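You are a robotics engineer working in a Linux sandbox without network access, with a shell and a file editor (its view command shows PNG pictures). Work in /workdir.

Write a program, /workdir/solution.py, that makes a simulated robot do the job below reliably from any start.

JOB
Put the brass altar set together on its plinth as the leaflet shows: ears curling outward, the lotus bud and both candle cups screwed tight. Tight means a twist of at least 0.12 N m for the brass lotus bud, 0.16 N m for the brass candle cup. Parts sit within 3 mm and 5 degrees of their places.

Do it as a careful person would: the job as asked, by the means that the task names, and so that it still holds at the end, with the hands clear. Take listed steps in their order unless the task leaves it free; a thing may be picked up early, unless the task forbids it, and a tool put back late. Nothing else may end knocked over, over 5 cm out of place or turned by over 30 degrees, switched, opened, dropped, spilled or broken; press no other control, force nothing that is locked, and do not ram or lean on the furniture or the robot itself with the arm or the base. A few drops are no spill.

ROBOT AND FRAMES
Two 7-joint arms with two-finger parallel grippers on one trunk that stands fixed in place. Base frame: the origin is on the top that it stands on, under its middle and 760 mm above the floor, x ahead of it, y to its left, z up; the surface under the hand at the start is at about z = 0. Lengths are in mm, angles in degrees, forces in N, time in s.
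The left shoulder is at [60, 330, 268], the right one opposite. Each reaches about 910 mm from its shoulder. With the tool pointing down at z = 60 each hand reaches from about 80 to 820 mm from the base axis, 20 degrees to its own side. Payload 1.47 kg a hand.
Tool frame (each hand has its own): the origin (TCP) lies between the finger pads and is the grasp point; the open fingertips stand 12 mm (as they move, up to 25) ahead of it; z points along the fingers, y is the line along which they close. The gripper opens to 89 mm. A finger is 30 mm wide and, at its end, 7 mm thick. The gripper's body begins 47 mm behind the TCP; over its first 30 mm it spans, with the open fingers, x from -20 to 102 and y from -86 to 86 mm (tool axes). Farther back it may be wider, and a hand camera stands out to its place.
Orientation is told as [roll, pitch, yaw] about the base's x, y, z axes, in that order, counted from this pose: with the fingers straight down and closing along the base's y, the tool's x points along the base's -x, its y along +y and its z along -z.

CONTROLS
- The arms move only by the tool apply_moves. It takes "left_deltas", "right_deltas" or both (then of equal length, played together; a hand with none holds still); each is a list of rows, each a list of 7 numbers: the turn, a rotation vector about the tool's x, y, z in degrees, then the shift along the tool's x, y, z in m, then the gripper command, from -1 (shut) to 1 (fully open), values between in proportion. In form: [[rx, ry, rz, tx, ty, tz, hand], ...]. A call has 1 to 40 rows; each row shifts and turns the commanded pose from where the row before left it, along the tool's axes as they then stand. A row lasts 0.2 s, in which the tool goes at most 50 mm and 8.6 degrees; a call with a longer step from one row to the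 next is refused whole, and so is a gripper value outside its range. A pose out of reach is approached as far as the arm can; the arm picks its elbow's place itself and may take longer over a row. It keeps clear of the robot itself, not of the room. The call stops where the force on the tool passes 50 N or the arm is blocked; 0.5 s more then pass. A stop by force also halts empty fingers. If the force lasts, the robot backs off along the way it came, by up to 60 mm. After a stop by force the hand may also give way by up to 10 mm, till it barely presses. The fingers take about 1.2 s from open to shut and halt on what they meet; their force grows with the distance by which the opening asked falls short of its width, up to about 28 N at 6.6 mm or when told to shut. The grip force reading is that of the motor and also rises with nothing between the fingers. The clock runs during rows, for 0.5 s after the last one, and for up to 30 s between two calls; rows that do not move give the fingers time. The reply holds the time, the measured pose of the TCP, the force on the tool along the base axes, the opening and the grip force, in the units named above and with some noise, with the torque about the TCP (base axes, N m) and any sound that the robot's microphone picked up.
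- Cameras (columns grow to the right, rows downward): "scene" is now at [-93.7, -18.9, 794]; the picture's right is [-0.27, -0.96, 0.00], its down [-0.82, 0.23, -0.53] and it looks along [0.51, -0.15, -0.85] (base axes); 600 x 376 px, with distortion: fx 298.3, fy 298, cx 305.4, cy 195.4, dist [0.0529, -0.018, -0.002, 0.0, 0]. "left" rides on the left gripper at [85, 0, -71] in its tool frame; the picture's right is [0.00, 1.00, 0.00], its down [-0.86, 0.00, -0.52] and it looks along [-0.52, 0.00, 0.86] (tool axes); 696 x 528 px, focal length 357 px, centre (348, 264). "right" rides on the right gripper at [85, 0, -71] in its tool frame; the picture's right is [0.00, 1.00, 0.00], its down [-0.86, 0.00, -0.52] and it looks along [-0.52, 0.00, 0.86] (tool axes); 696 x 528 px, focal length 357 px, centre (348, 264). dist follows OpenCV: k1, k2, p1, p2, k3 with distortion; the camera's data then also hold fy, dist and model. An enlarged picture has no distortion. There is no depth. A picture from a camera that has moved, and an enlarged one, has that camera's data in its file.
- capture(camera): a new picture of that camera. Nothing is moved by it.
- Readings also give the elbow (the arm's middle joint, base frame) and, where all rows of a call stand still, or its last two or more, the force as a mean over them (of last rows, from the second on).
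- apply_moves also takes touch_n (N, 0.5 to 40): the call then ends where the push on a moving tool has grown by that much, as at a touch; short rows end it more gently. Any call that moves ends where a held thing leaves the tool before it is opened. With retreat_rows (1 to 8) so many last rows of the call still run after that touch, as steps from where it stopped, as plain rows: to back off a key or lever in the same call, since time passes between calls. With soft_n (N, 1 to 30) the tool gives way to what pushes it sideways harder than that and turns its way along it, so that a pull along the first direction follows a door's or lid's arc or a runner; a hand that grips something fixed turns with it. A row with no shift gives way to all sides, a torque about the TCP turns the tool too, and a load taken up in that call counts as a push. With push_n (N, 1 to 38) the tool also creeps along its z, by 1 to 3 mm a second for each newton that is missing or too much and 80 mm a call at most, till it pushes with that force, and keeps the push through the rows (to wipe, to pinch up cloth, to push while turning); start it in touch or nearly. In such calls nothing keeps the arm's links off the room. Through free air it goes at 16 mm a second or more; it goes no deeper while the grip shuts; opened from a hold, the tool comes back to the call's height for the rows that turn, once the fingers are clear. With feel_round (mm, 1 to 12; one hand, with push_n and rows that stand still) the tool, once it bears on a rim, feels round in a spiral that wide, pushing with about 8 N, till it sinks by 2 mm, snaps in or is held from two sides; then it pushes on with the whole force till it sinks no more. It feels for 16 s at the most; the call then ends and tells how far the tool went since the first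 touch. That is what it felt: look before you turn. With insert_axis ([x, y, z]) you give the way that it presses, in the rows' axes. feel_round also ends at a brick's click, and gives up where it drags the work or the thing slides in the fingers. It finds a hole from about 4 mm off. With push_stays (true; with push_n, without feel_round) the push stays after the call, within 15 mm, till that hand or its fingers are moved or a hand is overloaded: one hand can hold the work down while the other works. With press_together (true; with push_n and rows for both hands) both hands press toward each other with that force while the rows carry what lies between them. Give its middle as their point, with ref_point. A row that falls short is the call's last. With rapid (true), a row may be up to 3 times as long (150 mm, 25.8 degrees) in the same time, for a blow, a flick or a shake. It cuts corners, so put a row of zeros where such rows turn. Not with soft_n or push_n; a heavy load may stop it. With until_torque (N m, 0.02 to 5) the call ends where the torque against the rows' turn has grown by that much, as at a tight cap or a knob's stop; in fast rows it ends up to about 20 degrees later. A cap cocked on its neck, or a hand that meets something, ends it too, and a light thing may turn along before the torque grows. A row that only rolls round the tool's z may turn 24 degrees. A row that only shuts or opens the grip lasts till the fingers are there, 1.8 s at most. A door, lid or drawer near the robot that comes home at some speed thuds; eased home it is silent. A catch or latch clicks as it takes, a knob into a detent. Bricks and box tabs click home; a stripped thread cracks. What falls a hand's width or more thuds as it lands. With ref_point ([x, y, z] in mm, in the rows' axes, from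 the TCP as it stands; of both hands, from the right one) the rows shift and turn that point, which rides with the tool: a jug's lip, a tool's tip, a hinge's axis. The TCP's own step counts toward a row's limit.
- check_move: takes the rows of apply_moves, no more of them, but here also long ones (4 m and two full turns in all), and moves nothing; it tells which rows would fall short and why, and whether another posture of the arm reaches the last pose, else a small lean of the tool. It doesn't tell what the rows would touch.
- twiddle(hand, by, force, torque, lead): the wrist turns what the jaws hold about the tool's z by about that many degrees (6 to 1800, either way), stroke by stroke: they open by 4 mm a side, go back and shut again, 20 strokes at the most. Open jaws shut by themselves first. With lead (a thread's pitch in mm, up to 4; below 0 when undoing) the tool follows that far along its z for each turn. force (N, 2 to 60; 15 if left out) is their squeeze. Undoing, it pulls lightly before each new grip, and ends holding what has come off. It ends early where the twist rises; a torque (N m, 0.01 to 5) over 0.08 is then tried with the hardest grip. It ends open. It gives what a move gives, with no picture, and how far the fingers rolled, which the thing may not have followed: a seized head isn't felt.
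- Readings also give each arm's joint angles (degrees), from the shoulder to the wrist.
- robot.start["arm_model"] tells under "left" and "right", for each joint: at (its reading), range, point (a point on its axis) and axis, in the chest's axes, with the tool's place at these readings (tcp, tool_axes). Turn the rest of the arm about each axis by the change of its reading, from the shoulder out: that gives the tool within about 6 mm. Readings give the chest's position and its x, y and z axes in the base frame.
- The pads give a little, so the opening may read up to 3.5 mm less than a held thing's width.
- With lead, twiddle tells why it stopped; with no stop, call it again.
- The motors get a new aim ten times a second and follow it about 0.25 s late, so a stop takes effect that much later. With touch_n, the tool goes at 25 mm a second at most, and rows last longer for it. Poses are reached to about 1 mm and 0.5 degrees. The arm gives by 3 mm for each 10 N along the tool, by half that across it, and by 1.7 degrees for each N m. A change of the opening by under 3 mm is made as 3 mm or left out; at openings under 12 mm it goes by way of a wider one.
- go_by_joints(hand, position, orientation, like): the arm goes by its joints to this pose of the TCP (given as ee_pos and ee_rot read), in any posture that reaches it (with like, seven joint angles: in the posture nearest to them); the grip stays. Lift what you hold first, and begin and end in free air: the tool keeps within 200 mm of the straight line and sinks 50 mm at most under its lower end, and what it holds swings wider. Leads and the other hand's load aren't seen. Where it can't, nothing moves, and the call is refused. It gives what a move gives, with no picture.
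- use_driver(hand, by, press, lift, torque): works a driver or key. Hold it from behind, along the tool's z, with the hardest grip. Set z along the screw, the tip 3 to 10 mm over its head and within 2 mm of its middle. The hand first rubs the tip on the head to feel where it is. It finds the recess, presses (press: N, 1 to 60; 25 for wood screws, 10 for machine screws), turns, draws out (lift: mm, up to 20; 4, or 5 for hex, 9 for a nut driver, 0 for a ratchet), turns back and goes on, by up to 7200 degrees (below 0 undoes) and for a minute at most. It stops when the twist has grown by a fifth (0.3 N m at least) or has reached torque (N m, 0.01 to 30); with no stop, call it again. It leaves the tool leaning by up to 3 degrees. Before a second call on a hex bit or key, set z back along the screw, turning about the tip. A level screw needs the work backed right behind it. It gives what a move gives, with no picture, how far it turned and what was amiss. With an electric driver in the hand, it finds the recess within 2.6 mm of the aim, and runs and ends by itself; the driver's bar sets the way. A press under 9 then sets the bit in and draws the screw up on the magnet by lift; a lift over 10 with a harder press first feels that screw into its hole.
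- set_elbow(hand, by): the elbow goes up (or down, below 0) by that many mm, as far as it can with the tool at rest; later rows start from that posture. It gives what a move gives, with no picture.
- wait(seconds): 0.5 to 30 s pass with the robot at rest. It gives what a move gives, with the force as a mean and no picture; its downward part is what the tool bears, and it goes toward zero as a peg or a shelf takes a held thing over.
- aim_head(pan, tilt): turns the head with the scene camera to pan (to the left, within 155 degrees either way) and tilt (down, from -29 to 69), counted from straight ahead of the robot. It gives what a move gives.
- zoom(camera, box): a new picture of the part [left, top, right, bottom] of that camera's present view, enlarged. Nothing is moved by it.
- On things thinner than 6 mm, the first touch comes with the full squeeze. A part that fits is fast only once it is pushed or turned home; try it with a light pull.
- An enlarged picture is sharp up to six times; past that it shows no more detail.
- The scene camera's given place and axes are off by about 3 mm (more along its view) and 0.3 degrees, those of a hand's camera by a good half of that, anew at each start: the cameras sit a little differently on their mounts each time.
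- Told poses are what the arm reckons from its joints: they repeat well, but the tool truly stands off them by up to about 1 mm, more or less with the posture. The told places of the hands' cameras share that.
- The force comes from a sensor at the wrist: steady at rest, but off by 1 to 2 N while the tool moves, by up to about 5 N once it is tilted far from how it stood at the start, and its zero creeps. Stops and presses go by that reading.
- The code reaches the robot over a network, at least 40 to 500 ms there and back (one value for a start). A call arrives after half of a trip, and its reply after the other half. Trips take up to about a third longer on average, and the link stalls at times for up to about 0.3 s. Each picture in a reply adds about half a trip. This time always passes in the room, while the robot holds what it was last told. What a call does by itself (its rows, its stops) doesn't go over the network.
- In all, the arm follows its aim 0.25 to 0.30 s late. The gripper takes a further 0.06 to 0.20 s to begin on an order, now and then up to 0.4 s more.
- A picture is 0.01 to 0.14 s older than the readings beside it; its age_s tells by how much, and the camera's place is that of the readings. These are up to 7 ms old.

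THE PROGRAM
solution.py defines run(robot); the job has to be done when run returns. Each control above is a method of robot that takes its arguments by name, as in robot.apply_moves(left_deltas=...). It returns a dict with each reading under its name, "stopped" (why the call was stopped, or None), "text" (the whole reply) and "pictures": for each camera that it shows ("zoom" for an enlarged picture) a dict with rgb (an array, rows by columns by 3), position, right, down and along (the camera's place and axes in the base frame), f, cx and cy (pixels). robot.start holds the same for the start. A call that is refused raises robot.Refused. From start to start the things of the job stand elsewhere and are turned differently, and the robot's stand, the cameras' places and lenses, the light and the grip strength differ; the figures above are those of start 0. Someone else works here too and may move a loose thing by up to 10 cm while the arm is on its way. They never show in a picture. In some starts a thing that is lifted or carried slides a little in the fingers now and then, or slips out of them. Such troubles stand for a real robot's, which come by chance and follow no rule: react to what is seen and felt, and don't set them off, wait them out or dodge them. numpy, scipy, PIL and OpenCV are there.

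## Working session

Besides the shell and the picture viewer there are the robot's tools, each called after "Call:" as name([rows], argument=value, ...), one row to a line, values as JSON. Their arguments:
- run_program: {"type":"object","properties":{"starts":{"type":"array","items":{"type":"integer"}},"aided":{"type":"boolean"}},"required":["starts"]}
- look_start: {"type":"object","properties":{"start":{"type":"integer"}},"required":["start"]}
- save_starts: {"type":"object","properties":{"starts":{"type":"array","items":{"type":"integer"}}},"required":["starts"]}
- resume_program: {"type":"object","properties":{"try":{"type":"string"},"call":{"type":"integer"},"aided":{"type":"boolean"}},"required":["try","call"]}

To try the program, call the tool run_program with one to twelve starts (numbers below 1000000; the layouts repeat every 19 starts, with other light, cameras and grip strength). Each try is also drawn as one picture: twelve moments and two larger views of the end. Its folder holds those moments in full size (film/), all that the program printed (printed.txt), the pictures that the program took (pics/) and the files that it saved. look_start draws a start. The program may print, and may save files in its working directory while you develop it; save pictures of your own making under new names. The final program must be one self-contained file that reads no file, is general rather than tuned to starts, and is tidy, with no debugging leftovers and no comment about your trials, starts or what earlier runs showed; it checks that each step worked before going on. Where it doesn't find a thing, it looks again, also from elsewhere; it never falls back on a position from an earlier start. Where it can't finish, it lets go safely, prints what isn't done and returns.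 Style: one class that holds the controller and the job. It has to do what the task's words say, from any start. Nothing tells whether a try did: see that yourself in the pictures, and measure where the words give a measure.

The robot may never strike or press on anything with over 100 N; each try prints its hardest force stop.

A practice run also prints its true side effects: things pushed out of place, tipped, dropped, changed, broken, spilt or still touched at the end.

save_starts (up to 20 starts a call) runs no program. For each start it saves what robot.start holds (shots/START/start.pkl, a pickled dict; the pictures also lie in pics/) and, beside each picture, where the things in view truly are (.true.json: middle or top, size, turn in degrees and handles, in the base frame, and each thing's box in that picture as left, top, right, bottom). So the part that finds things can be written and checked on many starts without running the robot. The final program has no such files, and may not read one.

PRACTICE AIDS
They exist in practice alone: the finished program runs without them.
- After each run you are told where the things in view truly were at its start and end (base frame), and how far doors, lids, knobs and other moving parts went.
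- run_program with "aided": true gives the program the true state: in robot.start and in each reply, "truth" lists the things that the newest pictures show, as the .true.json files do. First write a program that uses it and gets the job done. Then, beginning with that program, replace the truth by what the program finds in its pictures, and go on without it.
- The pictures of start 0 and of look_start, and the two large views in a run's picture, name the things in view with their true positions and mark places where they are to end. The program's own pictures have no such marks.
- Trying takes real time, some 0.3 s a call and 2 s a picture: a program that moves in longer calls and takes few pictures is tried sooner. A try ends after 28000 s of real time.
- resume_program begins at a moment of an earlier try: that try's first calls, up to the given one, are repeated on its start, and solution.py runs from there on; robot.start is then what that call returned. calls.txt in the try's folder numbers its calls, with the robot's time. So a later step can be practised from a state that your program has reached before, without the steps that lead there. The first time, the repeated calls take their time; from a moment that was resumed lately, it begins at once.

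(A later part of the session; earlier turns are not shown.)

```bash
cd /workdir && cat src/p3_motion.py && sed -n 1,400p src/p4_job.py
```

```text
# ---------------------------------------------------------------- reach and clearance

MARGINS = (2, 7, 14, 26)


def arm_of(model, chest):
    home = shift(*np.add(model['tcp'], chest))
    home[:3, :3] = Rotation.from_matrix(np.transpose(model['tool_axes'])).as_matrix()
    low, high = np.transpose(model['range'])
    low[3] = 28  # the elbow is straight about here
    low[6], high[6] = -185, 185  # the arm makes up the last degrees of roll with its elbow
    return Record(at=np.array(model['at']), low=low, high=high, home=home,
                  points=np.add(model['point'], chest), axes=unit(np.array(model['axis'])))


def forward(arm, joints):
    """For rows of joint angles: the tool's poses, and the place and axis of each joint."""
    poses, points, axes = np.tile(np.eye(4), (len(joints), 1, 1)), [], []
    for point, axis, angles in zip(arm.points, arm.axes, (joints - arm.at).T):
        points.append(poses[:, :3, :3] @ point + poses[:, :3, 3])
        axes.append(poses[:, :3, :3] @ axis)
        step = np.tile(np.eye(4), (len(joints), 1, 1))
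        step[:, :3, :3] = Rotation.from_rotvec(angles[:, None] * axis, degrees=True).as_matrix()
        step[:, :3, 3] = point - step[:, :3, :3] @ point
        poses = poses @ step
    return poses @ arm.home, np.stack(points, 1), np.stack(axes, 1)


def arm_chain(arm, joints):
    """The arm from the table to its wrist, as a chain of balls."""
    points = forward(arm, np.array([joints]))[1][0]
    return np.c_[[points[0] * (1, 1, 0.2), *points[1:6]], (50, 70, 65, 65, 50, 50)]


def solve(arm, poses):
    """Joint angles with the elbow up for tool poses, and whether each pose is met."""
    poses = np.asarray(poses)
    joints = np.tile([0.0, 0, 0, 100, 0, 80, 0], (len(poses), 1))
    joints[:, 0] = heading(poses[:, :3, 3] - arm.points[0]) * arm.axes[0, 2]
    roll = inv(forward(arm, joints)[0]) @ poses
    joints[:, 6] = heading(roll[:, :2, 0] + roll[:, 1::-1, 1] * (1, -1)) * (arm.axes[6] @ arm.home[:3, 2])
    for _ in range(16):
        reached, points, axes = forward(arm, joints)
        miss = np.c_[(poses - reached)[:, :3, 3] / 300, np.radians(turn_of(poses @ inv(reached)))]
        slopes = np.dstack([np.cross(axes, reached[:, None, :3, 3] - points) / 300, axes])
        damped = slopes.transpose(0, 2, 1) @ slopes + 1e-4 * np.eye(6)
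        step = np.degrees(slopes @ np.linalg.solve(damped, miss[..., None]))[..., 0]
        joints += step / np.maximum(1, abs(step).max(1, keepdims=True) / 20)
    joints[:, 6] = (joints[:, 6] + 180) % 360 - 180
    return joints, norm(miss, axis=1) < 0.002


def strain(arm, poses):
    """A cost that grows toward the joints' limits and a straight wrist; infinite out of reach."""
    joints, met = solve(arm, poses)
    room = np.minimum(joints - arm.low, arm.high - joints)
    straight_wrist = np.clip(30 - joints[:, 5], 0, 30) * norm(np.asarray(poses)[:, :2, 2], axis=1) / 2
    cost = (np.maximum(30 - room, 0) ** 2).sum(1) / 60 + np.maximum(50 - room[:, 6], 0) / 10 + straight_wrist
    return np.where(met & (room.min(1) > 4) & (abs(joints[:, 4] + joints[:, 6]) < 185), cost, np.inf)


def relief(heights, things):
    """Maps of how high things stand, widened by each of the margins."""
    known = np.zeros(CELLS, np.float32)
    pieces = [moved(thing.pose, piece) for thing in things for piece in thing.shape.pieces]
    for piece in sorted(pieces, key=lambda p: p[:, 2].max()):
        fill(known, cell_of(piece), piece[:, 2].max())
    known = np.maximum(known, heights)
    discs = [cv2.getStructuringElement(cv2.MORPH_ELLIPSE, (int(margin / CELL) * 2 - 1,) * 2) for margin in MARGINS]
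    return [cv2.dilate(known + np.float32(margin / 2) * (known > 0), disc) for margin, disc in zip(MARGINS, discs)]


def swept(poses, points):
    """Points that ride with the tool, at each of its poses."""
    poses = np.asarray(poses, np.float32)
    return points.astype(np.float32) @ poses[:, :3, :3].transpose(0, 2, 1) + poses[:, None, :3, 3]


def intrusion(maps, points):
    """For each map and each row of points, how deep the deepest lies under the map."""
    column, row = np.moveaxis(np.clip(cell_of(points) + 0.5, 0, np.array(CELLS[::-1]) - 1).astype(int), -1, 0)
    return np.array([(heights[row, column] - points[..., 2]).max(-1) for heights in maps])


def crowding(maps, posts, points):
    """A cost that grows as rows of points come near things or the robot's own posts."""
    depths = intrusion(maps, points)
    cost = (30, 10, 4, 1.5) @ (depths > 0) + 5 * np.maximum(depths[0], 0)
    for at, radius, height in posts:
        gap = np.where(points[..., 2] < height, norm(points[..., :2] - at, axis=-1), np.inf).min(-1) - radius
        cost += np.where(gap < 8, np.inf, np.maximum(50 - gap, 0) / 3)
    return np.where(points[..., 2].min(-1) < 0.5, np.inf, cost)


def swing(arm, joints, start, goal):
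    """Poses on an arc round the shoulder from start to goal, along which the wrist never rolls past its ends."""
    roll, ends = 180 - (joints[4] + joints[6]) * arm.axes[0, 2], []
    for pose, slack in (start, 180), (goal, 15):
        out = pose[:3, 3] - arm.points[0]
        lean = unit(np.cross((0, 0, -1), pose[:3, 2])) * (180 - tilt_of(pose))
        rolls = (heading((turn(*-lean) @ pose)[:3, 1]) - 90 - heading(out)) % 360 + np.array([-360, 0, 360])
        roll = min(rolls[abs(rolls - 180) < 180 + slack], key=lambda other: abs(other - roll))
        ends.append([heading(out), norm(out[:2]), out[2], roll, *lean @ turn(0, 0, heading(out))[:3, :3]])
    count = int(max(abs(np.subtract(*ends)) / (3, 25, 25, 7, 7, 7, 7))) + 2
    return np.array([shift(*arm.points[0]) @ turn(0, 0, azimuth) @ shift(radius, 0, z) @ turn(*lean) @ tool_pose((0, 0, 0), yaw)
                     for azimuth, radius, z, yaw, *lean in np.linspace(*ends, count)])


# ---------------------------------------------------------------- the leaflet

# The band by which a part is held: its height and width, and the height of the fingertips.
HOLDS = {kind: Record(band=band, width=width, tips=tips) for kind, band, width, tips in (
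    ('candlestick', 103.5, 24, 79), ('censer', 85, 58, 78.5), ('ear', 36, 6, 30), ('lid', 11, 58, 8.5),
    ('bud', 18, 25, 10), ('pan', 10, 58, 3.5), ('cup', 30, 26, 21), ('lying ear', 38, 14, 30))}

# The steps in their order: what each part sits on, its pose there, and how deep the two overlap.
SEATS = {name: Record(kind=name.split()[-1], host=host, pose=pose, depth=depth) for name, host, pose, depth in (
    ('first candlestick', 'plinth', shift(-120, 0, 25), 7),
    ('second candlestick', 'plinth', shift(120, 0, 25), 7),
    ('censer', 'plinth', shift(0, 0, 25), 7),
    ('first ear', 'censer', shift(56.6, 0, 49), 16),
    ('second ear', 'censer', turn(0, 0, 180) @ shift(56.6, 0, 49), 16),
    ('lid', 'censer', shift(0, 0, 86), 7),
    ('bud', 'lid', shift(0, 0, 34), 10.5),
    ('first pan', 'first candlestick', shift(0, 0, 105.8), 17),
    ('second pan', 'second candlestick', shift(0, 0, 105.8), 17),
    ('first cup', 'first candlestick', shift(0, 0, 110), 13),
    ('second cup', 'second candlestick', shift(0, 0, 110), 13))}

# The twist that counts as tight, and the length of thread that has to be screwed down.
THREADS = {'bud': Record(twist=0.12, length=6), 'cup': Record(twist=0.16, length=4.5)}

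EAR_SLOTS = shift(25.7, 0, 6), shift(-39.3, 0, 6)
FINGER_ROOM = 12
CRUISE = 330
ATTEMPTS = 14


def symmetries(kind):
    """The turns that leave a thing looking the same."""
    count = 24 if kind in ROUND else 1 if kind == 'ear' else 2
    return [turn(0, 0, 360 * i / count) for i in range(count)]


def nearest_symmetric(thing, pose):
    """Of the poses in which a thing looks as it does, the one that is turned least from a pose."""
    return max((thing.pose @ spin for spin in symmetries(thing.kind)), key=lambda same: same[:3, 0] @ pose[:3, 0])


def top_grips(kind):
    """The tool's poses in a standing part's frame that hold it from straight above."""
    hold = HOLDS[kind]
    yaws = range(0, 360, 15 if kind in ROUND else 180)
    return [tool_pose((3 * (kind == 'ear'), 0, hold.tips + fingertip(hold.width)), yaw) for yaw in yaws]


def turning_grips(thing, level):
    """Leaning grips with which a loose part can be set down upright, nearer to upright, or as it lies.

    Each comes with the part's pose once it is turned, and with a cost. A lying bud or cup can
    also be shifted by its ends.
    """
    hold, tilt = HOLDS.get(f'lying {thing.kind}', HOLDS[thing.kind]), tilt_of(thing.pose)
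    band, skin = moved(thing.pose, (0, 0, hold.band)), hand_shape(hold.width).skin
    headings = [heading(thing.pose[:3, 2])] if 10 < tilt < 170 else range(0, 360 if tilt > 90 else 180, 20)
    tilts = [0] + [left for left in (25, 45, 60, 85) if left < tilt - 70] + [tilt] if tilt > 10 else [tilt]
    for toward, left in product(headings, tilts):
        righting = turn(0, 0, toward) @ turn(0, left - tilt, 0) @ turn(0, 0, -toward) @ shift(*-band)
        righting = raised(righting, -moved(righting @ thing.pose, thing.shape.points)[:, 2].min())
        for yaw, lean in product((toward, toward + 180), range(-66, 67, 6)):
            tool = tool_pose(band, yaw, lean)
            ends = [raised(tool, -level), righting @ tool]
            if ends[1][2, 2] > -0.38:
                continue
            cost = left / 2 + sum(3 * (1 - end[2, 2] ** 2) for end in ends)
            if hold.width < np.ptp(thing.shape.points[:, 1]) - 2:  # the tips must also clear a wider belly
                ends.append(raised(inv(thing.pose) @ tool, 1.5 - hold.tips))
            offsets = np.arange(-8, 9)
            depths = [(end[2, 3] + offsets * end[2, 0] - 16 * abs(end[2, 0]) - 1.5) / max(-end[2, 2], 0.1) for end in ends]
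            depths = np.minimum(np.min(depths, 0), 14 - abs(offsets) / 10)
            grip = shift(offsets[depths.argmax()], 0, depths.max() - fingertip(hold.width))
            if depths.max() > 2 and swept([end @ grip for end in ends[:2]], skin)[..., 2].min() > 1:
                yield Record(grip=inv(thing.pose) @ tool @ grip, width=hold.width, turned=righting @ thing.pose,
                             cost=cost + 40 / depths.max(), shifts=left == tilt > 10)
    if thing.kind in THREADS and 10 < tilt < 170:
        length = round(thing.shape.points[:, 2].max())
        for across in (90, -90):
            tool = tool_pose((*middle_of(thing)[:2], level + 4 + fingertip(length)), headings[0] + across)
            yield Record(grip=inv(thing.pose) @ tool, width=length, cost=55, shifts=True,
                         turned=shift(*-middle_of(thing)[:2], -level) @ thing.pose)


# ---------------------------------------------------------------- the controller

class AltarBuilder:
    """Controls both arms and does the job. A step that fails raises RuntimeError and is tried anew."""

    def __init__(self, robot):
        self.robot, self.state = robot, dict(robot.start)
        self.hands = [Record(name=name, arm=arm_of(robot.start['arm_model'][name], robot.start['chest position']),
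                             lens=view_of(robot.start['pictures'][name], np.eye(4)), side=side, opening=88,
                             mounts=[], tone=None, correction=np.eye(4), calibrated=False)
                      for name, side in (('left', 1), ('right', -1))]
        self.hand = self.builder = self.hands[1]
        for hand, other in zip(self.hands, self.hands[::-1]):
            hand.posts = [(hand.arm.points[0, :2], 60, 330), (other.arm.points[0, :2], 75, 700),
                          ((0, 0), 42, 95), ((0, 0), 16, 900)]
        self.heights = np.zeros(CELLS, np.float32)
        self.things, self.built, self.begun, self.tight = [], {}, set(), set()
        self.held, self.trying, self.failures = None, None, []

    # ------------------------------------------------------------ moving

    def call(self, control, **arguments):
        reply = getattr(self.robot, control)(**arguments)
        self.state.update(reply)
        return reply

    def reading(self, name):
        return np.array(self.state[f'{self.hand.name}_{name}'])

    def tool(self):
        pose = shift(*self.reading('ee_pos'))
        pose[:3, :3] = Rotation.from_euler('xyz', self.reading('ee_rot'), degrees=True).as_matrix()
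        return pose @ turn(0, 180, 0)

    def rows(self, poses, pace, sweep):
        """The rows that lead through poses, at most pace mm and sweep degrees each."""
        rows = []
        for last, pose in zip([self.tool(), *poses], poses):
            change = inv(last) @ pose
            count = int(max(norm(change[:3, 3]) / pace, norm(turn_of(change)) / sweep)) + 1
            spin, step = turn_of(change) / count, change[:3, 3] / count / 1000
            rows += [[*spin, *step @ turn(*i * spin)[:3, :3]] for i in range(count)]
        return rows

    def deltas(self, rows):
        grip = self.hand.opening / 44.5 - 1
        return {f'{self.hand.name}_deltas': [[*map(float, row), grip] for row in rows]}

    def follow(self, poses, pace=45, sweep=8, **guard):
        """Moves the working hand through poses; tells whether a guard stopped it."""
        rows = self.rows(poses, pace, sweep) + [[0] * 6]
        for first in range(0, len(rows), 40):
            stopped = self.call('apply_moves', **self.deltas(rows[first:first + 40]), **guard)['stopped']
            if self.held and ('left the tool' in str(stopped) or self.reading('opening') < self.held.width - 3.5):
                kind, self.held, self.trying = self.held.thing.kind, None, None
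                raise RuntimeError(f'the {kind} slipped out of the fingers')
            if stopped and not guard:
                raise RuntimeError(stopped)
            if stopped:
                return True
        return False

    def creep(self, goal, force=4):
        """Moves slowly to a pose; tells whether the hand touched something on the way."""
        return self.follow([goal], pace=5, sweep=3, touch_n=force)

    def settle(self, goal):
        """Creeps to a pose and corrects the place of the held part or the fingertips; tells whether it touched."""
        point = self.held.local[:3, 3] if self.held else (0, 0, 20)
        touched = self.creep(goal)
        for _ in range(4):
            miss = moved(goal, point) - moved(self.tool(), point)
            if touched or norm(miss * (1, 1, 0.3 if self.held else 1.5)) < (0.35 if self.held else 0.9):
                break
            touched = self.creep(shift(*miss * 0.55) @ self.tool())
        return touched

    def open_to(self, opening):
        self.hand.opening = min(opening, 88)
        self.follow([])

    def jump(self, goal):
        """Goes to a high pose by the joints, which also brings the elbow up."""
        orientation = Rotation.from_matrix((goal @ turn(0, 180, 0))[:3, :3]).as_euler('xyz', degrees=True)
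        stopped = self.call('go_by_joints', hand=self.hand.name, position=goal[:3, 3].tolist(),
                            orientation=orientation.tolist(), like=solve(self.hand.arm, [goal])[0][0].tolist())['stopped']
        if stopped:
            raise RuntimeError(stopped)

    def around_shoulder(self, azimuth, radius, z):
        return moved(shift(*self.hand.arm.points[0, :2], z) @ turn(0, 0, azimuth), (radius, 0, 0))

    def hub(self, pose):
        """A high pose in easy reach, near a pose and facing as it does."""
        out = (pose[:3, 3] - self.hand.arm.points[0])[:2]
        roll = np.clip((heading(pose[:3, 1]) - 90 - heading(out)) % 360, 25, 335)
        return tool_pose(self.around_shoulder(heading(out), np.clip(norm(out), 280, 520), CRUISE), heading(out) + roll)

    def outer_points(self):
        """The skin of the working hand and of what it holds, in the tool frame, with room for that to slide."""
        skin = hand_shape(round(float(self.reading('opening')))).skin
        if not self.held:
            return skin
        load = moved(self.held.local, self.held.thing.shape.points[::3])
        return np.vstack([skin, load, load - 12 * self.tool()[2, :3]])

    def standing(self):
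        return [thing for thing in self.things if not (self.held and thing is self.held.thing)]

    def beside(self, thing):
        return [other for other in self.standing() if other is not thing]

    def loose(self):
        return [thing for thing in self.standing() if not any(thing is other for other in self.built.values())]

    def maps(self, without=None):
        return relief(self.heights, self.beside(without))

    def headroom(self, poses):
        """How far each pose has to rise to clear everything, and any loose thing that was moved under it."""
        points = swept(poses, self.outer_points())
        tallest = max([30] + [moved(thing.pose, thing.shape.points)[:, 2].max() for thing in self.loose()])
        return np.maximum(intrusion(self.maps()[-1:], points)[0],
                          tallest - points[..., 2].min(1)) + 10

    def cruise(self, goal):
        """Rises, swings over everything as the joints would, and comes down to a pose as far as is clear."""
        start = self.tool()
        goal = raised(goal, max(self.headroom([goal])[0], 0))
        path = swing(self.hand.arm, self.reading('joint angles'), start, goal)
        needed = path[:, 2, 3] + self.headroom(path)
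        path[:, 2, 3] = np.maximum(path[:, 2, 3], min(needed.max(), CRUISE + 90))
        pace = 25 if self.held else 45
        if path[0, 2, 3] > start[2, 3] + 3:
            self.follow(path[:1], pace)
        self.follow([*path[1:], goal], pace)
        if norm((self.tool() - goal)[:3, 3]) > 12 or norm(turn_of(inv(goal) @ self.tool())) > 5:
            raise RuntimeError('the arm fell short of a pose')

    def travel(self, goal):
        """Goes over a pose; on a long way an empty hand also takes up a good posture."""
        if not self.held and norm((goal - self.tool())[:2, 3]) > 130:
            self.cruise(self.hub(self.tool()))
            self.jump(self.hub(goal))
        self.cruise(goal)

    def approach(self, goal):
        """Goes over a pose and creeps straight down to it; tells whether the hand touched something."""
        self.cruise(goal)
        over = raised(goal, (self.tool() - goal)[2, 3])
        if norm((over - self.tool())[:3, 3]) > 2:
            self.follow([over])
        return self.creep(goal, 4 if self.held else 5)

    def park(self):
        if self.tool()[2, 3] < CRUISE - 10:
            self.cruise(self.hub(self.tool()))
        azimuth = 60 * self.hand.side
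        self.jump(tool_pose(self.around_shoulder(azimuth, 450, 420), azimuth + 180))

    def by_rank(self):
        """The hand that builds, then the one that only fetches."""
        return sorted(self.hands, key=lambda hand: hand is not self.builder)

    def use(self, hand):
        """Makes a hand the working one, with the other out of its way."""
        if hand is not self.hand:
            self.park()
            self.hand = hand
        if not hand.calibrated:
            self.calibrate([])

    # ------------------------------------------------------------ seeing

    def look(self, at=None, half=0):
        """A view of the working hand's camera; enlarged to half mm round a point, if one is given."""
        hand, tool = self.hand, self.tool()
        if at is None:
            picture = self.robot.capture(camera=hand.name)['pictures'][hand.name]
        else:
            hand.lens.pose = tool @ twist(np.mean(hand.mounts, 0))
            size = np.array(hand.lens.rgb.shape[1::-1])
            reach = size * np.clip(half * hand.lens.f / norm(at - hand.lens.pose[:3, 3]) / size[1], 1 / 12, 0.499)
            middle = np.clip(project(hand.lens, at), reach, size - reach)
            box = np.clip(np.r_[middle - reach, middle + reach], 0, np.r_[size, size])
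            picture = self.robot.zoom(camera=hand.name, box=box.tolist())['pictures']['zoom']
        view = view_of(picture, hand.correction)
        mount = inv(tool) @ view.told
        hand.mounts.append(np.r_[mount[:3, 3], turn_of(mount)])
        view.hand, view.tone, view.tool = hand, hand.tone, view.told @ inv(twist(np.mean(hand.mounts, 0)))
        view.blinds = [Record(shape=hand_shape(round(float(self.reading('opening')))).fingers, pose=view.tool)]
        view.held = [thing_of(self.held.thing.kind, view.tool @ self.held.local)] if self.held else []
        view.blind = silhouette(view, view.blinds + view.held, 8)
        view.blind[-30:] = True
        return view

    def sweep(self, hand, stations):
        """Views from high poses round a hand's shoulder, each given by azimuth, radius and lean."""
        self.hand, views = hand, []
        for azimuth, radius, lean in stations:
            azimuth *= hand.side
            with suppress(self.robot.Refused):
                self.jump(tool_pose(self.around_shoulder(azimuth, radius, 420), azimuth + 180, lean))
                views.append(self.look())
                views[-1].blind |= chain_mask(views[-1], [
                    arm_chain(other.arm, self.state[f'{other.name}_joint angles']) for other in self.hands])
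        for view in views:
            view.tone = hand.tone = hand.tone or table_tone(views[:6])
            view.materials = materials(view, hand.tone)
        return views

    def calibrate(self, views):
        """Finds the true place of the working hand's camera by turning the hand over the plinth."""
        hand, at = self.hand, middle_of(self.built['plinth'])
        views = [view for view in views if view.hand is hand]
        facing = heading(at - hand.arm.points[0]) + 180
        self.jump(self.hub(tool_pose(at, facing)))
        for z, roll in (270, -110), (270, 0), (270, 110), (160, 110), (160, 0), (160, -110):
            self.cruise(tool_pose((*at[:2], z), facing + roll))
            views.append(self.look(at + (0, 0, 16), 75))
        plinth = thing_of('plinth', self.built['plinth'].pose)
        for view in views:
            view.blinds = view.blinds + [thing for thing in self.things if thing.kind != 'plinth']
        hand.correction, hand.calibrated = fit_camera(views, [plinth]), True
        self.move_thing(self.built['plinth'], plinth.pose)

    def level_at(self, at):
        """The height of what a loose thing at a place rests on."""
        for thing in self.things:
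            if thing.shape.material != 'brass':
                x, y, z = thing.shape.points.max(0)
                if (abs(moved(inv(thing.pose), (*at[:2], 0))[:2]) < (x, y)).all():
                    return z
        return 0

    def add(self, kind, pose, host=None):
        thing = thing_of(kind, pose)
        thing.host, thing.sure = host, host is not None or len(look_alikes(kind)) == 1
        self.things.append(thing)
        return thing

    def move_thing(self, thing, pose):
        """Notes a thing's new pose; what sits on it goes along."""
        for other in self.things:
            if other.host is thing:
                self.move_thing(other, pose @ inv(thing.pose) @ other.pose)
        thing.pose = pose

    def survey(self, attempt):
        """Looks the table over from above, from other places at each attempt, and finds all things anew."""
        builder, helper = self.by_rank()
        for self.hand in helper, builder:
            self.hand.opening = 88
            self.follow([raised(self.tool(), max(CRUISE + 70 - self.tool()[2, 3], 0))])
        self.park()
        first, last, radius = ((75, -30, 430), (60, -30, 400), (100, 75, 480))[attempt % 3]
        views = self.sweep(helper, [(azimuth, 430, -25) for azimuth in range(-70, last, 35)])
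        self.park()
        views += self.sweep(builder, [(azimuth, radius, -25) for azimuth in range(first, -81, -30)]
                            + [(azimuth, radius - 70, 0) for azimuth in range(first - 135, first, 60)])
        self.find_things(views)
        self.heights = carve(views, self.things)
        for at, radius, _ in builder.posts:
            cv2.circle(self.heights, cell_of(at).astype(int).tolist(), int((radius + 40) / CELL), 0, -1)
        if not builder.calibrated:
            self.calibrate(views)
        self.builder = min(self.hands, key=lambda hand: max(norm(middle_of(thing) - hand.arm.points[0]) for thing in self.things))

    def find_things(self, views):
        found = detect(views, [], ['plinth'], lambda at: 0)
        if not found:
            raise RuntimeError('the plinth is not in sight')
        for hand in self.by_rank():
            own, plinth = [view for view in views if view.hand is hand], thing_of('plinth', found[0].pose)
            if own:
                fit_camera(own, [plinth])
            if hand is self.builder:
                found[0].pose = plinth.pose
            for view in own:
                view.pose = found[0].pose @ inv(plinth.pose) @ view.pose
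        before, self.things = self.built, []
        pose = nearest_symmetric(found[0], before.get('plinth', found[0]).pose)
        self.built = {'plinth': self.add('plinth', pose)}
        for name, seat in SEATS.items():
            if name in before and seat.host in self.built:
                thing = thing_of(seat.kind, pose @ inv(before['plinth'].pose) @ before[name].pose)
                share = support(views, thing, self.things)
                if share is None or share > 0.3:
                    self.built[name] = self.add(seat.kind, thing.pose, self.built[seat.host])
        self.tight &= set(self.built)
        wanted = [seat.kind for name, seat in SEATS.items() if name not in self.built]
        for block in detect(views, self.things, ['block'], lambda at: 0):
            block = self.add('block', block.pose)
            ears = [thing_of('ear', block.pose @ flip @ slot) for flip in symmetries('block') for slot in EAR_SLOTS]
            shares = np.array([support(views, ear, []) or 0 for ear in ears])
            for i in shares.argmax(), shares.argmax() ^ 1:
                if shares[i] > 0.3 and 'ear' in wanted:
                    wanted.remove('ear')
                    self.add('ear', ears[i].pose, block)
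        for thing in detect(views, self.things, wanted, self.level_at):
            self.add(thing.kind, thing.pose)

    def measure(self, thing, views, enough=0.55, keep=True):
        """Fits a standing thing to close views; tells whether it was where it should be."""
        if thing.host or thing.kind not in HOLDS:
            yaw = 0.01 if thing.kind in ROUND else 3
            result = Record(kind=thing.kind, **vars(fit(thing, views, self.beside(thing), (4, 4, 0.5, 0.1, 0.1, yaw))))
        else:
            result = identify(views, thing, self.beside(thing), self.level_at(middle_of(thing)))
        if result.match >= enough and keep:
            thing.kind, thing.shape, thing.sure = result.kind, SHAPES[result.kind], True
            self.move_thing(thing, result.pose)
        return result.match >= enough
```

```bash
cd /workdir && sed -n 401,840p src/p4_job.py
```

```text
    def fit_held(self, sway=6):
        """Looks how the held part lies in the fingers; tells whether it is seen to lie as it did."""
        thing = thing_of(self.held.thing.kind, self.tool() @ self.held.local)
        view = self.look(middle_of(thing), thing.shape.radius + 16)
        (thing,), view.held, pads = view.held, [], view.tool @ shift(0, 0, 15)
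        spread = 1, 0.5, 0.1, 0.05, 1.5 if thing.kind == 'candlestick' else 0.1, 0.2
        results = [fit(thing, [view], self.standing(), spread, pads, (3, 2, 1, 1))]
        for drop in range(-4, 33, 6):
            results.append(fit(thing_of(thing.kind, raised(thing.pose, -drop)), [view], self.standing(),
                               (3, 0.5, 8, 0.1, sway, 0.2), pads, (7, 5, 3, 2, 1, 1)))
        best = max(results, key=lambda result: result.match + result.ends + 0.25 * (result is results[0]))
        if best.match < 0.55 or best.count < 25:
            return False
        self.held.local = inv(view.tool) @ best.pose
        return norm((best.pose - thing.pose)[:3, 3]) < 2

    def show_ear(self):
        """Finds how the held ear has turned in the fingers with the scene camera; the hand's sees only its edge."""
        eye = np.array(self.robot.start['pictures']['scene']['position'])
        at = self.around_shoulder(-25 * self.hand.side, 500, 260)
        poses = np.array([tool_pose(at, heading(at - eye) + side) for side in (90, -90)])
        self.cruise(poses[strain(self.hand.arm, poses).argmin()])
        self.fit_held(0.1)
        ear = thing_of('ear', self.tool() @ self.held.local)
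        sight = middle_of(ear) - eye
        self.call('aim_head', pan=float(heading(sight)), tilt=float(np.degrees(np.arcsin(-unit(sight)[2]))))
        size = np.array(np.shape(self.robot.start['pictures']['scene']['rgb'])[1::-1])
        view = view_of(self.robot.zoom(camera='scene', box=[*size * 0.41, *size * 0.59])['pictures']['zoom'], np.eye(4))
        view.tone, view.held = self.hand.tone, []
        view.blinds = [Record(shape=hand_shape(self.held.width).fingers, pose=self.tool())]
        pads = self.tool() @ shift(0, 0, 15)
        for reaches in (14, 10, 7, 4, 2), (5, 3, 2, 1, 1):
            result = fit(ear, [view], self.standing(), (10, 0.1, 10, 0.1, 12, 0.1), pads, reaches)
            view.pose = shift(*(ear.pose - result.pose)[:3, 3]) @ view.pose
        if result.match > 0.5:
            swung = turn_of(inv(pads) @ result.pose @ inv(ear.pose) @ pads)[1]
            self.held.local = inv(self.tool()) @ pads @ turn(0, swung, 0) @ inv(pads) @ ear.pose
            self.fit_held(0.1)

    def lookout(self, at, facing, ahead=0, gap=55, lean=0):
        """The best pose from which the working hand looks down on a point, about toward one of the headings."""
        choices = list(product(range(0, 360, 15), (0, 30), (-60, -30, 0, 30, 60), (0, 110)))
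        yaws, leans, offsets, rise = np.transpose(choices)
        points = self.outer_points()
        poses = np.array([tool_pose(at, *choice[:2]) @ shift(-choice[2], 0, -gap - points[:, 2].max())
                          for choice in choices])
        rise = np.maximum(self.headroom(poses), rise)
        poses[:, 2, 3] += rise
        costs = (self.effort(self.hand, poses, points, self.maps())
                 + rise / 20 + abs(offsets - ahead) / 10 + abs(leans - lean) / 4
                 + np.min([abs((yaws - yaw + 180) % 360 - 180) for yaw in facing], 0) / 12)
        if np.isinf(costs.min()):
            raise RuntimeError('a place cannot be looked at from close by')
        return poses[costs.argmin()]

    def search(self, thing):
        """Looks from high up for a thing that was moved."""
        across = heading(thing.pose[:3, 1] * np.sign(thing.pose[:3, 1] @ (self.hand.arm.points[0] - middle_of(thing))))
        self.cruise(self.hub(tool_pose(middle_of(thing), across)))
        view = self.look()
        view.materials = materials(view, self.hand.tone)
        found = detect([view], self.beside(thing), [thing.kind], lambda at: 0)
        if not found or norm(middle_of(found[0]) - middle_of(thing)) > 160:
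            raise RuntimeError(f'the {thing.kind} is not where it was')
        self.move_thing(thing, found[0].pose if thing.kind in HOLDS else nearest_symmetric(found[0], thing.pose))

    def examine(self, thing, at=None, facing=None):
        """Measures a thing from close above a point of it, following it if it was moved; gives the view."""
        at = np.r_[thing.shape.middle[:2], thing.shape.points[:, 2].max()] if at is None else at
        for _ in range(3):
            point = moved(thing.pose, at) if tilt_of(thing.pose) < 10 else middle_of(thing)
            if thing.kind == 'ear' and thing.host:
                facing = heading(thing.pose[:3, 1]), heading(-thing.pose[:3, 1])
            flat = thing.kind == 'plinth'
            self.trying = self.lookout(point, facing or [heading(self.hand.arm.points[0] - point)], 60 * flat)
            self.travel(self.trying)
            view = self.look(point, 85) if flat else self.look(middle_of(thing), thing.shape.radius * 0.8 + 14)
            if self.measure(thing, [view]):
                return view
            base = thing
            while base.host:
                base = base.host
            self.search(base)
        raise RuntimeError(f'the {thing.kind} cannot be made out')

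    # ------------------------------------------------------------ planning

    def effort(self, hand, poses, points, maps):
        """The cost of tool poses: strain, crowding, and nearness to poses that failed before."""
        poses = np.asarray(poses)
        costs = strain(hand.arm, poses)
        fine = np.isfinite(costs)
        if fine.any():
            costs[fine] += crowding(maps, hand.posts, swept(poses[fine], points))
        for failed in self.failures:
            costs += 8 * (norm((poses - failed)[:, :3] * (1, 1, 1, 0.015), axis=(1, 2)) < 0.7)
        return costs

    def plan(self, thing, options, goals):
        """The cheapest hand, grip and goal for a thing; goals gives an option's poses for it and their costs."""
        maps = self.maps(thing)
        best = Record(cost=150)
        for hand, width in product(self.by_rank(), sorted({option.width for option in options})):
            skin = np.vstack([hand_shape(width + room).skin for room in (0, FINGER_ROOM)])
            alike = [option for option in options if option.width == width]
            costs = self.effort(hand, [thing.pose @ option.grip for option in alike], skin, maps)
            costs += [option.cost + 40 * (hand is not self.builder) for option in alike]
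            for i in np.argsort(costs)[:16]:
                if costs[i] < best.cost:
                    poses, extra = goals(alike[i])
                    totals = costs[i] + extra + self.effort(hand, poses @ alike[i].grip, skin, maps)
                    if totals.min() < best.cost:
                        best = Record(cost=totals.min(), hand=hand, grip=alike[i].grip, width=width,
                                      goal=poses[totals.argmin()])
        return best if best.cost < 150 else None

    def plan_seating(self, thing, seat):
        """Plans to take a part straight to its seat; of lying parts, only an ear can go that way."""
        if tilt_of(thing.pose) < 10:
            options = [Record(grip=grip, width=HOLDS[thing.kind].width, cost=0) for grip in top_grips(thing.kind)]
        elif thing.kind == 'ear':
            options = [option for option in turning_grips(thing, self.level_at(middle_of(thing))) if not option.shifts]
        else:
            return None
        places = np.array([self.built[seat.host].pose @ seat.pose @ spin for spin in symmetries(thing.kind)])
        return self.plan(thing, options, lambda _: (places, norm(turn_of(inv(thing.pose) @ places), axis=1) / 200))

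    def free_places(self, thing, maps):
        """Frames on free spots of the table in easy reach, and their costs for a thing."""
        shoulder = shift(*self.builder.arm.points[0, :2], 0)
        spots = np.array([moved(shoulder @ turn(0, 0, azimuth), (radius, 0, 0))
                          for azimuth in range(-70, 71, 5) for radius in range(290, 561, 30)])
        room = ndimage.distance_transform_edt(maps[0] == 0)[tuple(cell_of(spots).astype(int).T[::-1])] * CELL
        costs = norm(spots - middle_of(thing), axis=1) / 80 + np.maximum(thing.shape.radius + 50 - room, 0) / 3
        chosen = []
        for i in np.argsort(costs):
            if len(chosen) < 10 and all(norm(spots[i] - spots[j]) > 65 for j in chosen):
                chosen.append(i)
        costs[room < thing.shape.radius + 10] = np.inf
        places = np.array([shift(*spots[i]) @ turn(0, 0, yaw) for i in chosen for yaw in range(0, 360, 20)])
        return places, np.repeat(costs[chosen], 18) + norm(turn_of(places), axis=1) / 100

    def plan_standing(self, thing):
        """Plans to stand a part on a free spot, or to lay it there so that it can be stood up next."""
        maps = self.maps(thing)
        places, extra = self.free_places(thing, maps)
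        options = sorted(turning_grips(thing, self.level_at(middle_of(thing))), key=lambda option: option.cost)

        def goals(option):
            poses, skin = places @ option.turned, hand_shape(option.width + FINGER_ROOM).skin
            return poses, extra + (self.effort(self.builder, poses @ options[0].grip, skin, maps) if option.shifts else 0)

        return self.plan(thing, [option for option in options if option.shifts or thing.kind != 'ear'], goals)

    # ------------------------------------------------------------ handling

    def reach_for(self, thing, plan, view):
        """Brings the open fingers round a thing, and looks once more that it is between them."""
        self.open_to(plan.width + FINGER_ROOM)
        if self.approach(raised(thing.pose @ plan.grip, 6)):
            return False
        near = self.look(middle_of(thing), thing.shape.radius * 0.8 + 10)
        spread = (2, 2, 0.3, 0.1, 0.1, 0.01 if thing.kind in ROUND and tilt_of(thing.pose) < 10 else 2)
        if fit(thing, [near], self.beside(thing), spread, reaches=(3, 2, 1)).match < 0.45:
            return False
        thing.pose = fit(thing, [view, near], self.beside(thing), spread, reaches=(2, 1, 1)).pose
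        return not self.settle(thing.pose @ plan.grip)

    def grip(self, thing, width):
        self.open_to(0)
        if abs(self.reading('opening') - width) > 3:
            raise RuntimeError(f'the fingers missed the {thing.kind}')

    def pick(self, thing, plan):
        self.grip(thing, plan.width)
        local = inv(self.tool()) @ thing.pose
        local[1, 3] -= moved(local, plan.grip[:3, 3])[1]
        self.held = Record(thing=thing, local=local, width=plan.width, slot=thing.host and thing.pose)
        thing.host = None
        self.follow([raised(self.tool(), 22)], pace=4)

    def set_down(self, goal):
        """Lowers the held part to a pose in which it rests, and lets go of it."""
        thing, width = self.held.thing, self.held.width
        self.cruise(goal @ inv(self.held.local))
        self.fit_held()
        pose = goal @ inv(self.held.local)
        if not (self.approach(raised(pose, 20)) or self.creep(raised(pose, -8), 3)):
            raise RuntimeError(f'the {thing.kind} did not meet the table')
        thing.pose, self.held = goal, None
        self.open_to(width + FINGER_ROOM)

    def hover(self, seat, plan, doubtful):
        """Brings the held part just over its seat, measuring both; gives the part's place on its host."""
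        thing, host = self.held.thing, self.built[seat.host]
        entry = seat.pose[:3, 3] + (0, 0, seat.depth)
        across = heading(self.built['plinth'].pose[:3, 1])
        facing = [heading((plan.goal @ plan.grip)[:3, 1]) - 90] if seat.host == 'plinth' else [across, across + 180]
        places = np.array([seat.pose @ spin for spin in symmetries(thing.kind)])
        edge_on = plan.width == HOLDS['ear'].width
        for attempt in range(5):
            if doubtful and edge_on:
                self.show_ear()
            view = self.examine(host, entry, facing)
            doubtful = not self.fit_held(0.1 if edge_on else 6) and attempt < 3
            if doubtful and edge_on:
                continue
            poses = host.pose @ places @ inv(self.held.local)
            costs = self.effort(self.hand, poses, hand_shape(plan.width + FINGER_ROOM).skin, self.maps())
            best = np.argmin(costs + norm(turn_of(inv(self.tool()) @ poses), axis=1) / 60)
            self.trying, self.held.weight = poses[best], -self.reading('wrist_force')[2]
            if costs[best] > 120:
                raise RuntimeError(f'the seat of the {thing.kind} is out of reach')
            touched = self.approach(raised(poses[best], seat.depth + 12))
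            near = self.look(moved(host.pose, entry if seat.host == 'plinth' else (entry + host.shape.middle) / 2), 75)
            if not touched and self.measure(host, [near], 0.4, False) and self.measure(host, [view, near]):
                return places[best]
            self.withdraw(15)
        raise RuntimeError(f'the {thing.kind} cannot be brought over its seat')

    def withdraw(self, by):
        """Lifts the held part slowly; a part that is wedged is let straighten itself first."""
        self.follow([raised(self.tool(), 3)], pace=1.5)
        if -self.reading('wrist_force')[2] > self.held.weight + 1.3:
            self.follow([raised(self.tool(), -3)], pace=1.5)
            kind, width, self.held = self.held.thing.kind, self.held.width, None
            self.open_to(width + FINGER_ROOM)
            raise RuntimeError(f'the {kind} was wedged in its seat')
        self.follow([raised(self.tool(), by)], pace=3)

    def insert(self, name, plan):
        """Puts the held part into its seat, feeling for it if need be, and checks by touch that it is down."""
        seat, thing = SEATS[name], self.held.thing
        host, rest = self.built[seat.host], THREADS[thing.kind].length if thing.kind in THREADS else 0

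        def height():
            return (self.tool() @ self.held.local - host.pose @ seat.pose)[2, 3]

        for attempt in range(5):
            place = self.hover(seat, plan, attempt > 0)
            if not self.settle(raised(host.pose @ place @ inv(self.held.local), seat.depth + 3)):
                self.creep(raised(self.tool(), rest - 4 - height()), 3.5)
            if attempt and abs(height() - seat.depth) < 2.5:
                self.call('apply_moves', **self.deltas([[0] * 6] * 3), push_n=5, feel_round=1 + attempt,
                          insert_axis=(-self.tool()[2, :3]).tolist())
            if height() < seat.depth - 2.5 and self.creep(raised(self.tool(), rest - 6 - height()), 6) and height() < rest + 2:
                self.built[name], thing.host, thing.pose, self.held = thing, host, host.pose @ place, None
                return
            self.withdraw(max(seat.depth + 2 - height(), 2))
        raise RuntimeError(f'the {thing.kind} does not go into its seat')

    def stroke(self, thing, final):
        """Turns a part on its stud, pressing it down so that its base cannot spin; gives the twist it took."""
        width = HOLDS[thing.kind].width
        back = -140 - self.reading('joint angles')[6]
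        self.follow([self.tool() @ turn(0, 0, back * share) for share in (1 / 3, 2 / 3, 1)], sweep=23)
        grips = [thing.pose @ grip for grip in top_grips(thing.kind)]
        if self.settle(max(grips, key=lambda grip: grip[:3, 0] @ self.tool()[:3, 0])):
            raise RuntimeError(f'the {thing.kind} is not where it was')
        self.grip(thing, width)
        height, zero, twists = self.tool()[2, 3], self.reading('wrist_torque')[2], []
        for push in range(9, 20) if final else [7]:
            rows = [[0, 0, 2, 0, 0, 0]] * 5 if final else [[0] * 6] + [[0, 0, 23, 0, 0, 0]] * 12
            self.call('apply_moves', **self.deltas(rows), push_n=push)
            twists.append(self.reading('wrist_torque')[2] - zero)
            if self.tool()[2, 3] < height - 4:  # the fingers slide down the part
                break
        self.call('apply_moves', **self.deltas([[0] * 6] * 4), push_n=1)
        self.open_to(width + FINGER_ROOM)
        return np.mean(sorted(twists)[-3:])

    def screw(self, name):
        """Runs a part down its thread till it resists, then tightens it with a growing push."""
        thing, twist_felt = self.built[name], 0
        for _ in range(18):
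            final = twist_felt > 0.045
            twist_felt = self.stroke(thing, final)
            if final and twist_felt >= THREADS[thing.kind].twist + 0.04:
                self.tight.add(name)
                return
        raise RuntimeError(f'the {name} does not get tight')

    # ------------------------------------------------------------ the job

    def choose(self, kind):
        """The loose thing that most likely is a part of this kind."""
        found = [thing for thing in self.loose() if thing.kind == kind or thing.kind in look_alikes(kind) and not thing.sure]
        if not found:
            raise RuntimeError(f'no {kind} is in sight')
        return min(found, key=lambda thing: (
            thing.kind != kind, sum(norm(pose[:2, 3] - middle_of(thing)[:2]) < 40 for pose in self.failures),
            not thing.sure))

    def mount(self, name):
        """Brings a part to its seat, first standing it up within reach if need be."""
        seat, stood = SEATS[name], None
        for _ in range(8):
            thing = self.choose(seat.kind)
            self.use(self.builder)
            view = self.examine(thing)
            if thing.kind != seat.kind:
                continue
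            plan = seating = self.plan_seating(thing, seat)
            if not seating or seating.cost > 38 and thing is not stood:
                plan, stood = self.plan_standing(thing) or seating, thing
            if not plan:
                self.failures.append(shift(*middle_of(thing)))
                raise RuntimeError(f'the {thing.kind} cannot be gripped where it lies')
            self.trying = thing.pose @ plan.grip
            if plan.hand is not self.hand:
                self.use(plan.hand)
                self.travel(self.trying)
            if not self.reach_for(thing, plan, view):
                self.failures.append(self.trying)
                continue
            self.pick(thing, plan)
            self.trying = plan.goal @ plan.grip
            if plan is seating:
                self.insert(name, plan)
                self.open_to(plan.width + FINGER_ROOM)
                return
            self.set_down(plan.goal)
        raise RuntimeError(f'the {seat.kind} does not stay where it can be taken')

    def look_at_seat(self, name):
        """Looks whether a part that was lost on its way has fallen into its seat."""
        seat = SEATS[name]
        host = self.built[seat.host]
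        self.use(self.builder)
        thing = self.add(seat.kind, host.pose @ seat.pose, host)
        across = heading(self.built['plinth'].pose[:3, 1])
        self.travel(self.lookout(middle_of(thing), [across, across + 180], gap=90, lean=30))
        view = self.look(middle_of(thing), thing.shape.radius + 15)
        if fit(thing, [view], self.beside(thing), (1, 1, 4 if seat.kind in THREADS else 1, 0.5, 0.5, 0.5)).match > 0.6:
            self.built[name] = thing
        else:
            self.things = self.beside(thing)

    def return_to(self, name):
        """Brings the fingers round a part that is in its seat."""
        thing, seat = self.built[name], SEATS[name]
        self.use(self.builder)
        self.examine(self.built['plinth'], moved(inv(self.built['plinth'].pose), middle_of(thing)) * (1, 1, 0.3))
        plan = self.plan_seating(thing, seat)
        if not plan or plan.hand is not self.hand:
            raise RuntimeError(f'the {name} is out of reach')
        self.open_to(plan.width + FINGER_ROOM)
        if self.approach(raised(thing.pose @ plan.grip, 4)):
            raise RuntimeError(f'the {name} is not where it was')

    def step(self, name):
        """Does one step of the leaflet, or what is left of it."""
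        screwed = SEATS[name].kind in THREADS
        if name in self.begun and name not in self.built:
            self.look_at_seat(name)
        self.begun.add(name)
        if name not in self.built:
            self.mount(name)
        elif screwed:
            self.return_to(name)
        if screwed:
            self.screw(name)
        self.trying = None

    def inspect(self):
        """Looks at the finished set from both sides; gives the parts that are not in their places."""
        plinth, views, faults = self.built['plinth'], [], []
        self.open_to(88)
        for side in (1, -1):
            at = moved(plinth.pose, (0, 0, 110))
            self.travel(self.lookout(at, [heading(side * plinth.pose[:3, 1])], 30, 190, 30))
            views.append(self.look(at, 145))
        offsets = {'plinth': 0}
        for name, seat in SEATS.items():
            thing = self.built[name]
            result = fit(thing, views, self.beside(thing), (3, 3, 3, 0.3, 0.3, 0.01 if thing.kind in ROUND else 1))
            offsets[name] = moved(result.pose, thing.shape.middle) - middle_of(thing)
            if result.match < 0.35 or abs(offsets[name] - offsets[seat.host]).max() > 3:
                faults.append(name)
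        return faults

    def put_aside(self):
        """Puts an ear back into its slot, or sets a part down on a free spot, the way up that it is held."""
        if self.held.slot is not None:
            self.set_down(self.held.slot)
            return
        thing, maps = self.held.thing, self.maps()
        thing.pose = self.tool() @ self.held.local
        places, costs = self.free_places(thing, maps)
        goals = places @ resting(thing.kind, turn_of(thing.pose), 0, (0, 0, 0))
        self.set_down(goals[np.argmin(costs + self.effort(self.hand, goals @ inv(self.held.local),
                                                          hand_shape(self.held.width + FINGER_ROOM).skin, maps))])

    def let_go(self):
        """Sets down what the working hand still holds, opens it and lifts it clear."""
        with suppress(RuntimeError, self.robot.Refused):
            if self.held:
                self.put_aside()
        with suppress(RuntimeError, self.robot.Refused):
            if self.held:
                self.creep(raised(self.tool(), -self.tool()[2, 3]))
        self.held = None
        with suppress(RuntimeError, self.robot.Refused):
            if self.hand.opening == 0:
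                self.open_to(float(self.reading('opening')) + FINGER_ROOM)
            self.cruise(self.hub(self.tool()))

    def unfinished(self):
        return [name for name, seat in SEATS.items()
                if name not in self.built or seat.kind in THREADS and name not in self.tight]

    def run(self):
        faults = []
        for attempt in range(ATTEMPTS):
            try:
                self.survey(attempt)
                for name in self.unfinished():
                    self.step(name)
                earlier, faults = faults, self.inspect()
                if faults in ([], earlier):
                    break
            except (RuntimeError, self.robot.Refused) as trouble:
                print(f'Trouble: {trouble}.')
                if self.trying is not None:
                    self.failures.append(self.trying)
                self.let_go()
        with suppress(RuntimeError, self.robot.Refused):
            self.park()
        left = self.unfinished() or faults
        print(f'Not done: {", ".join(left)}.' if left else 'The altar set is put together.')


def run(robot):
    AltarBuilder(robot).run()
```

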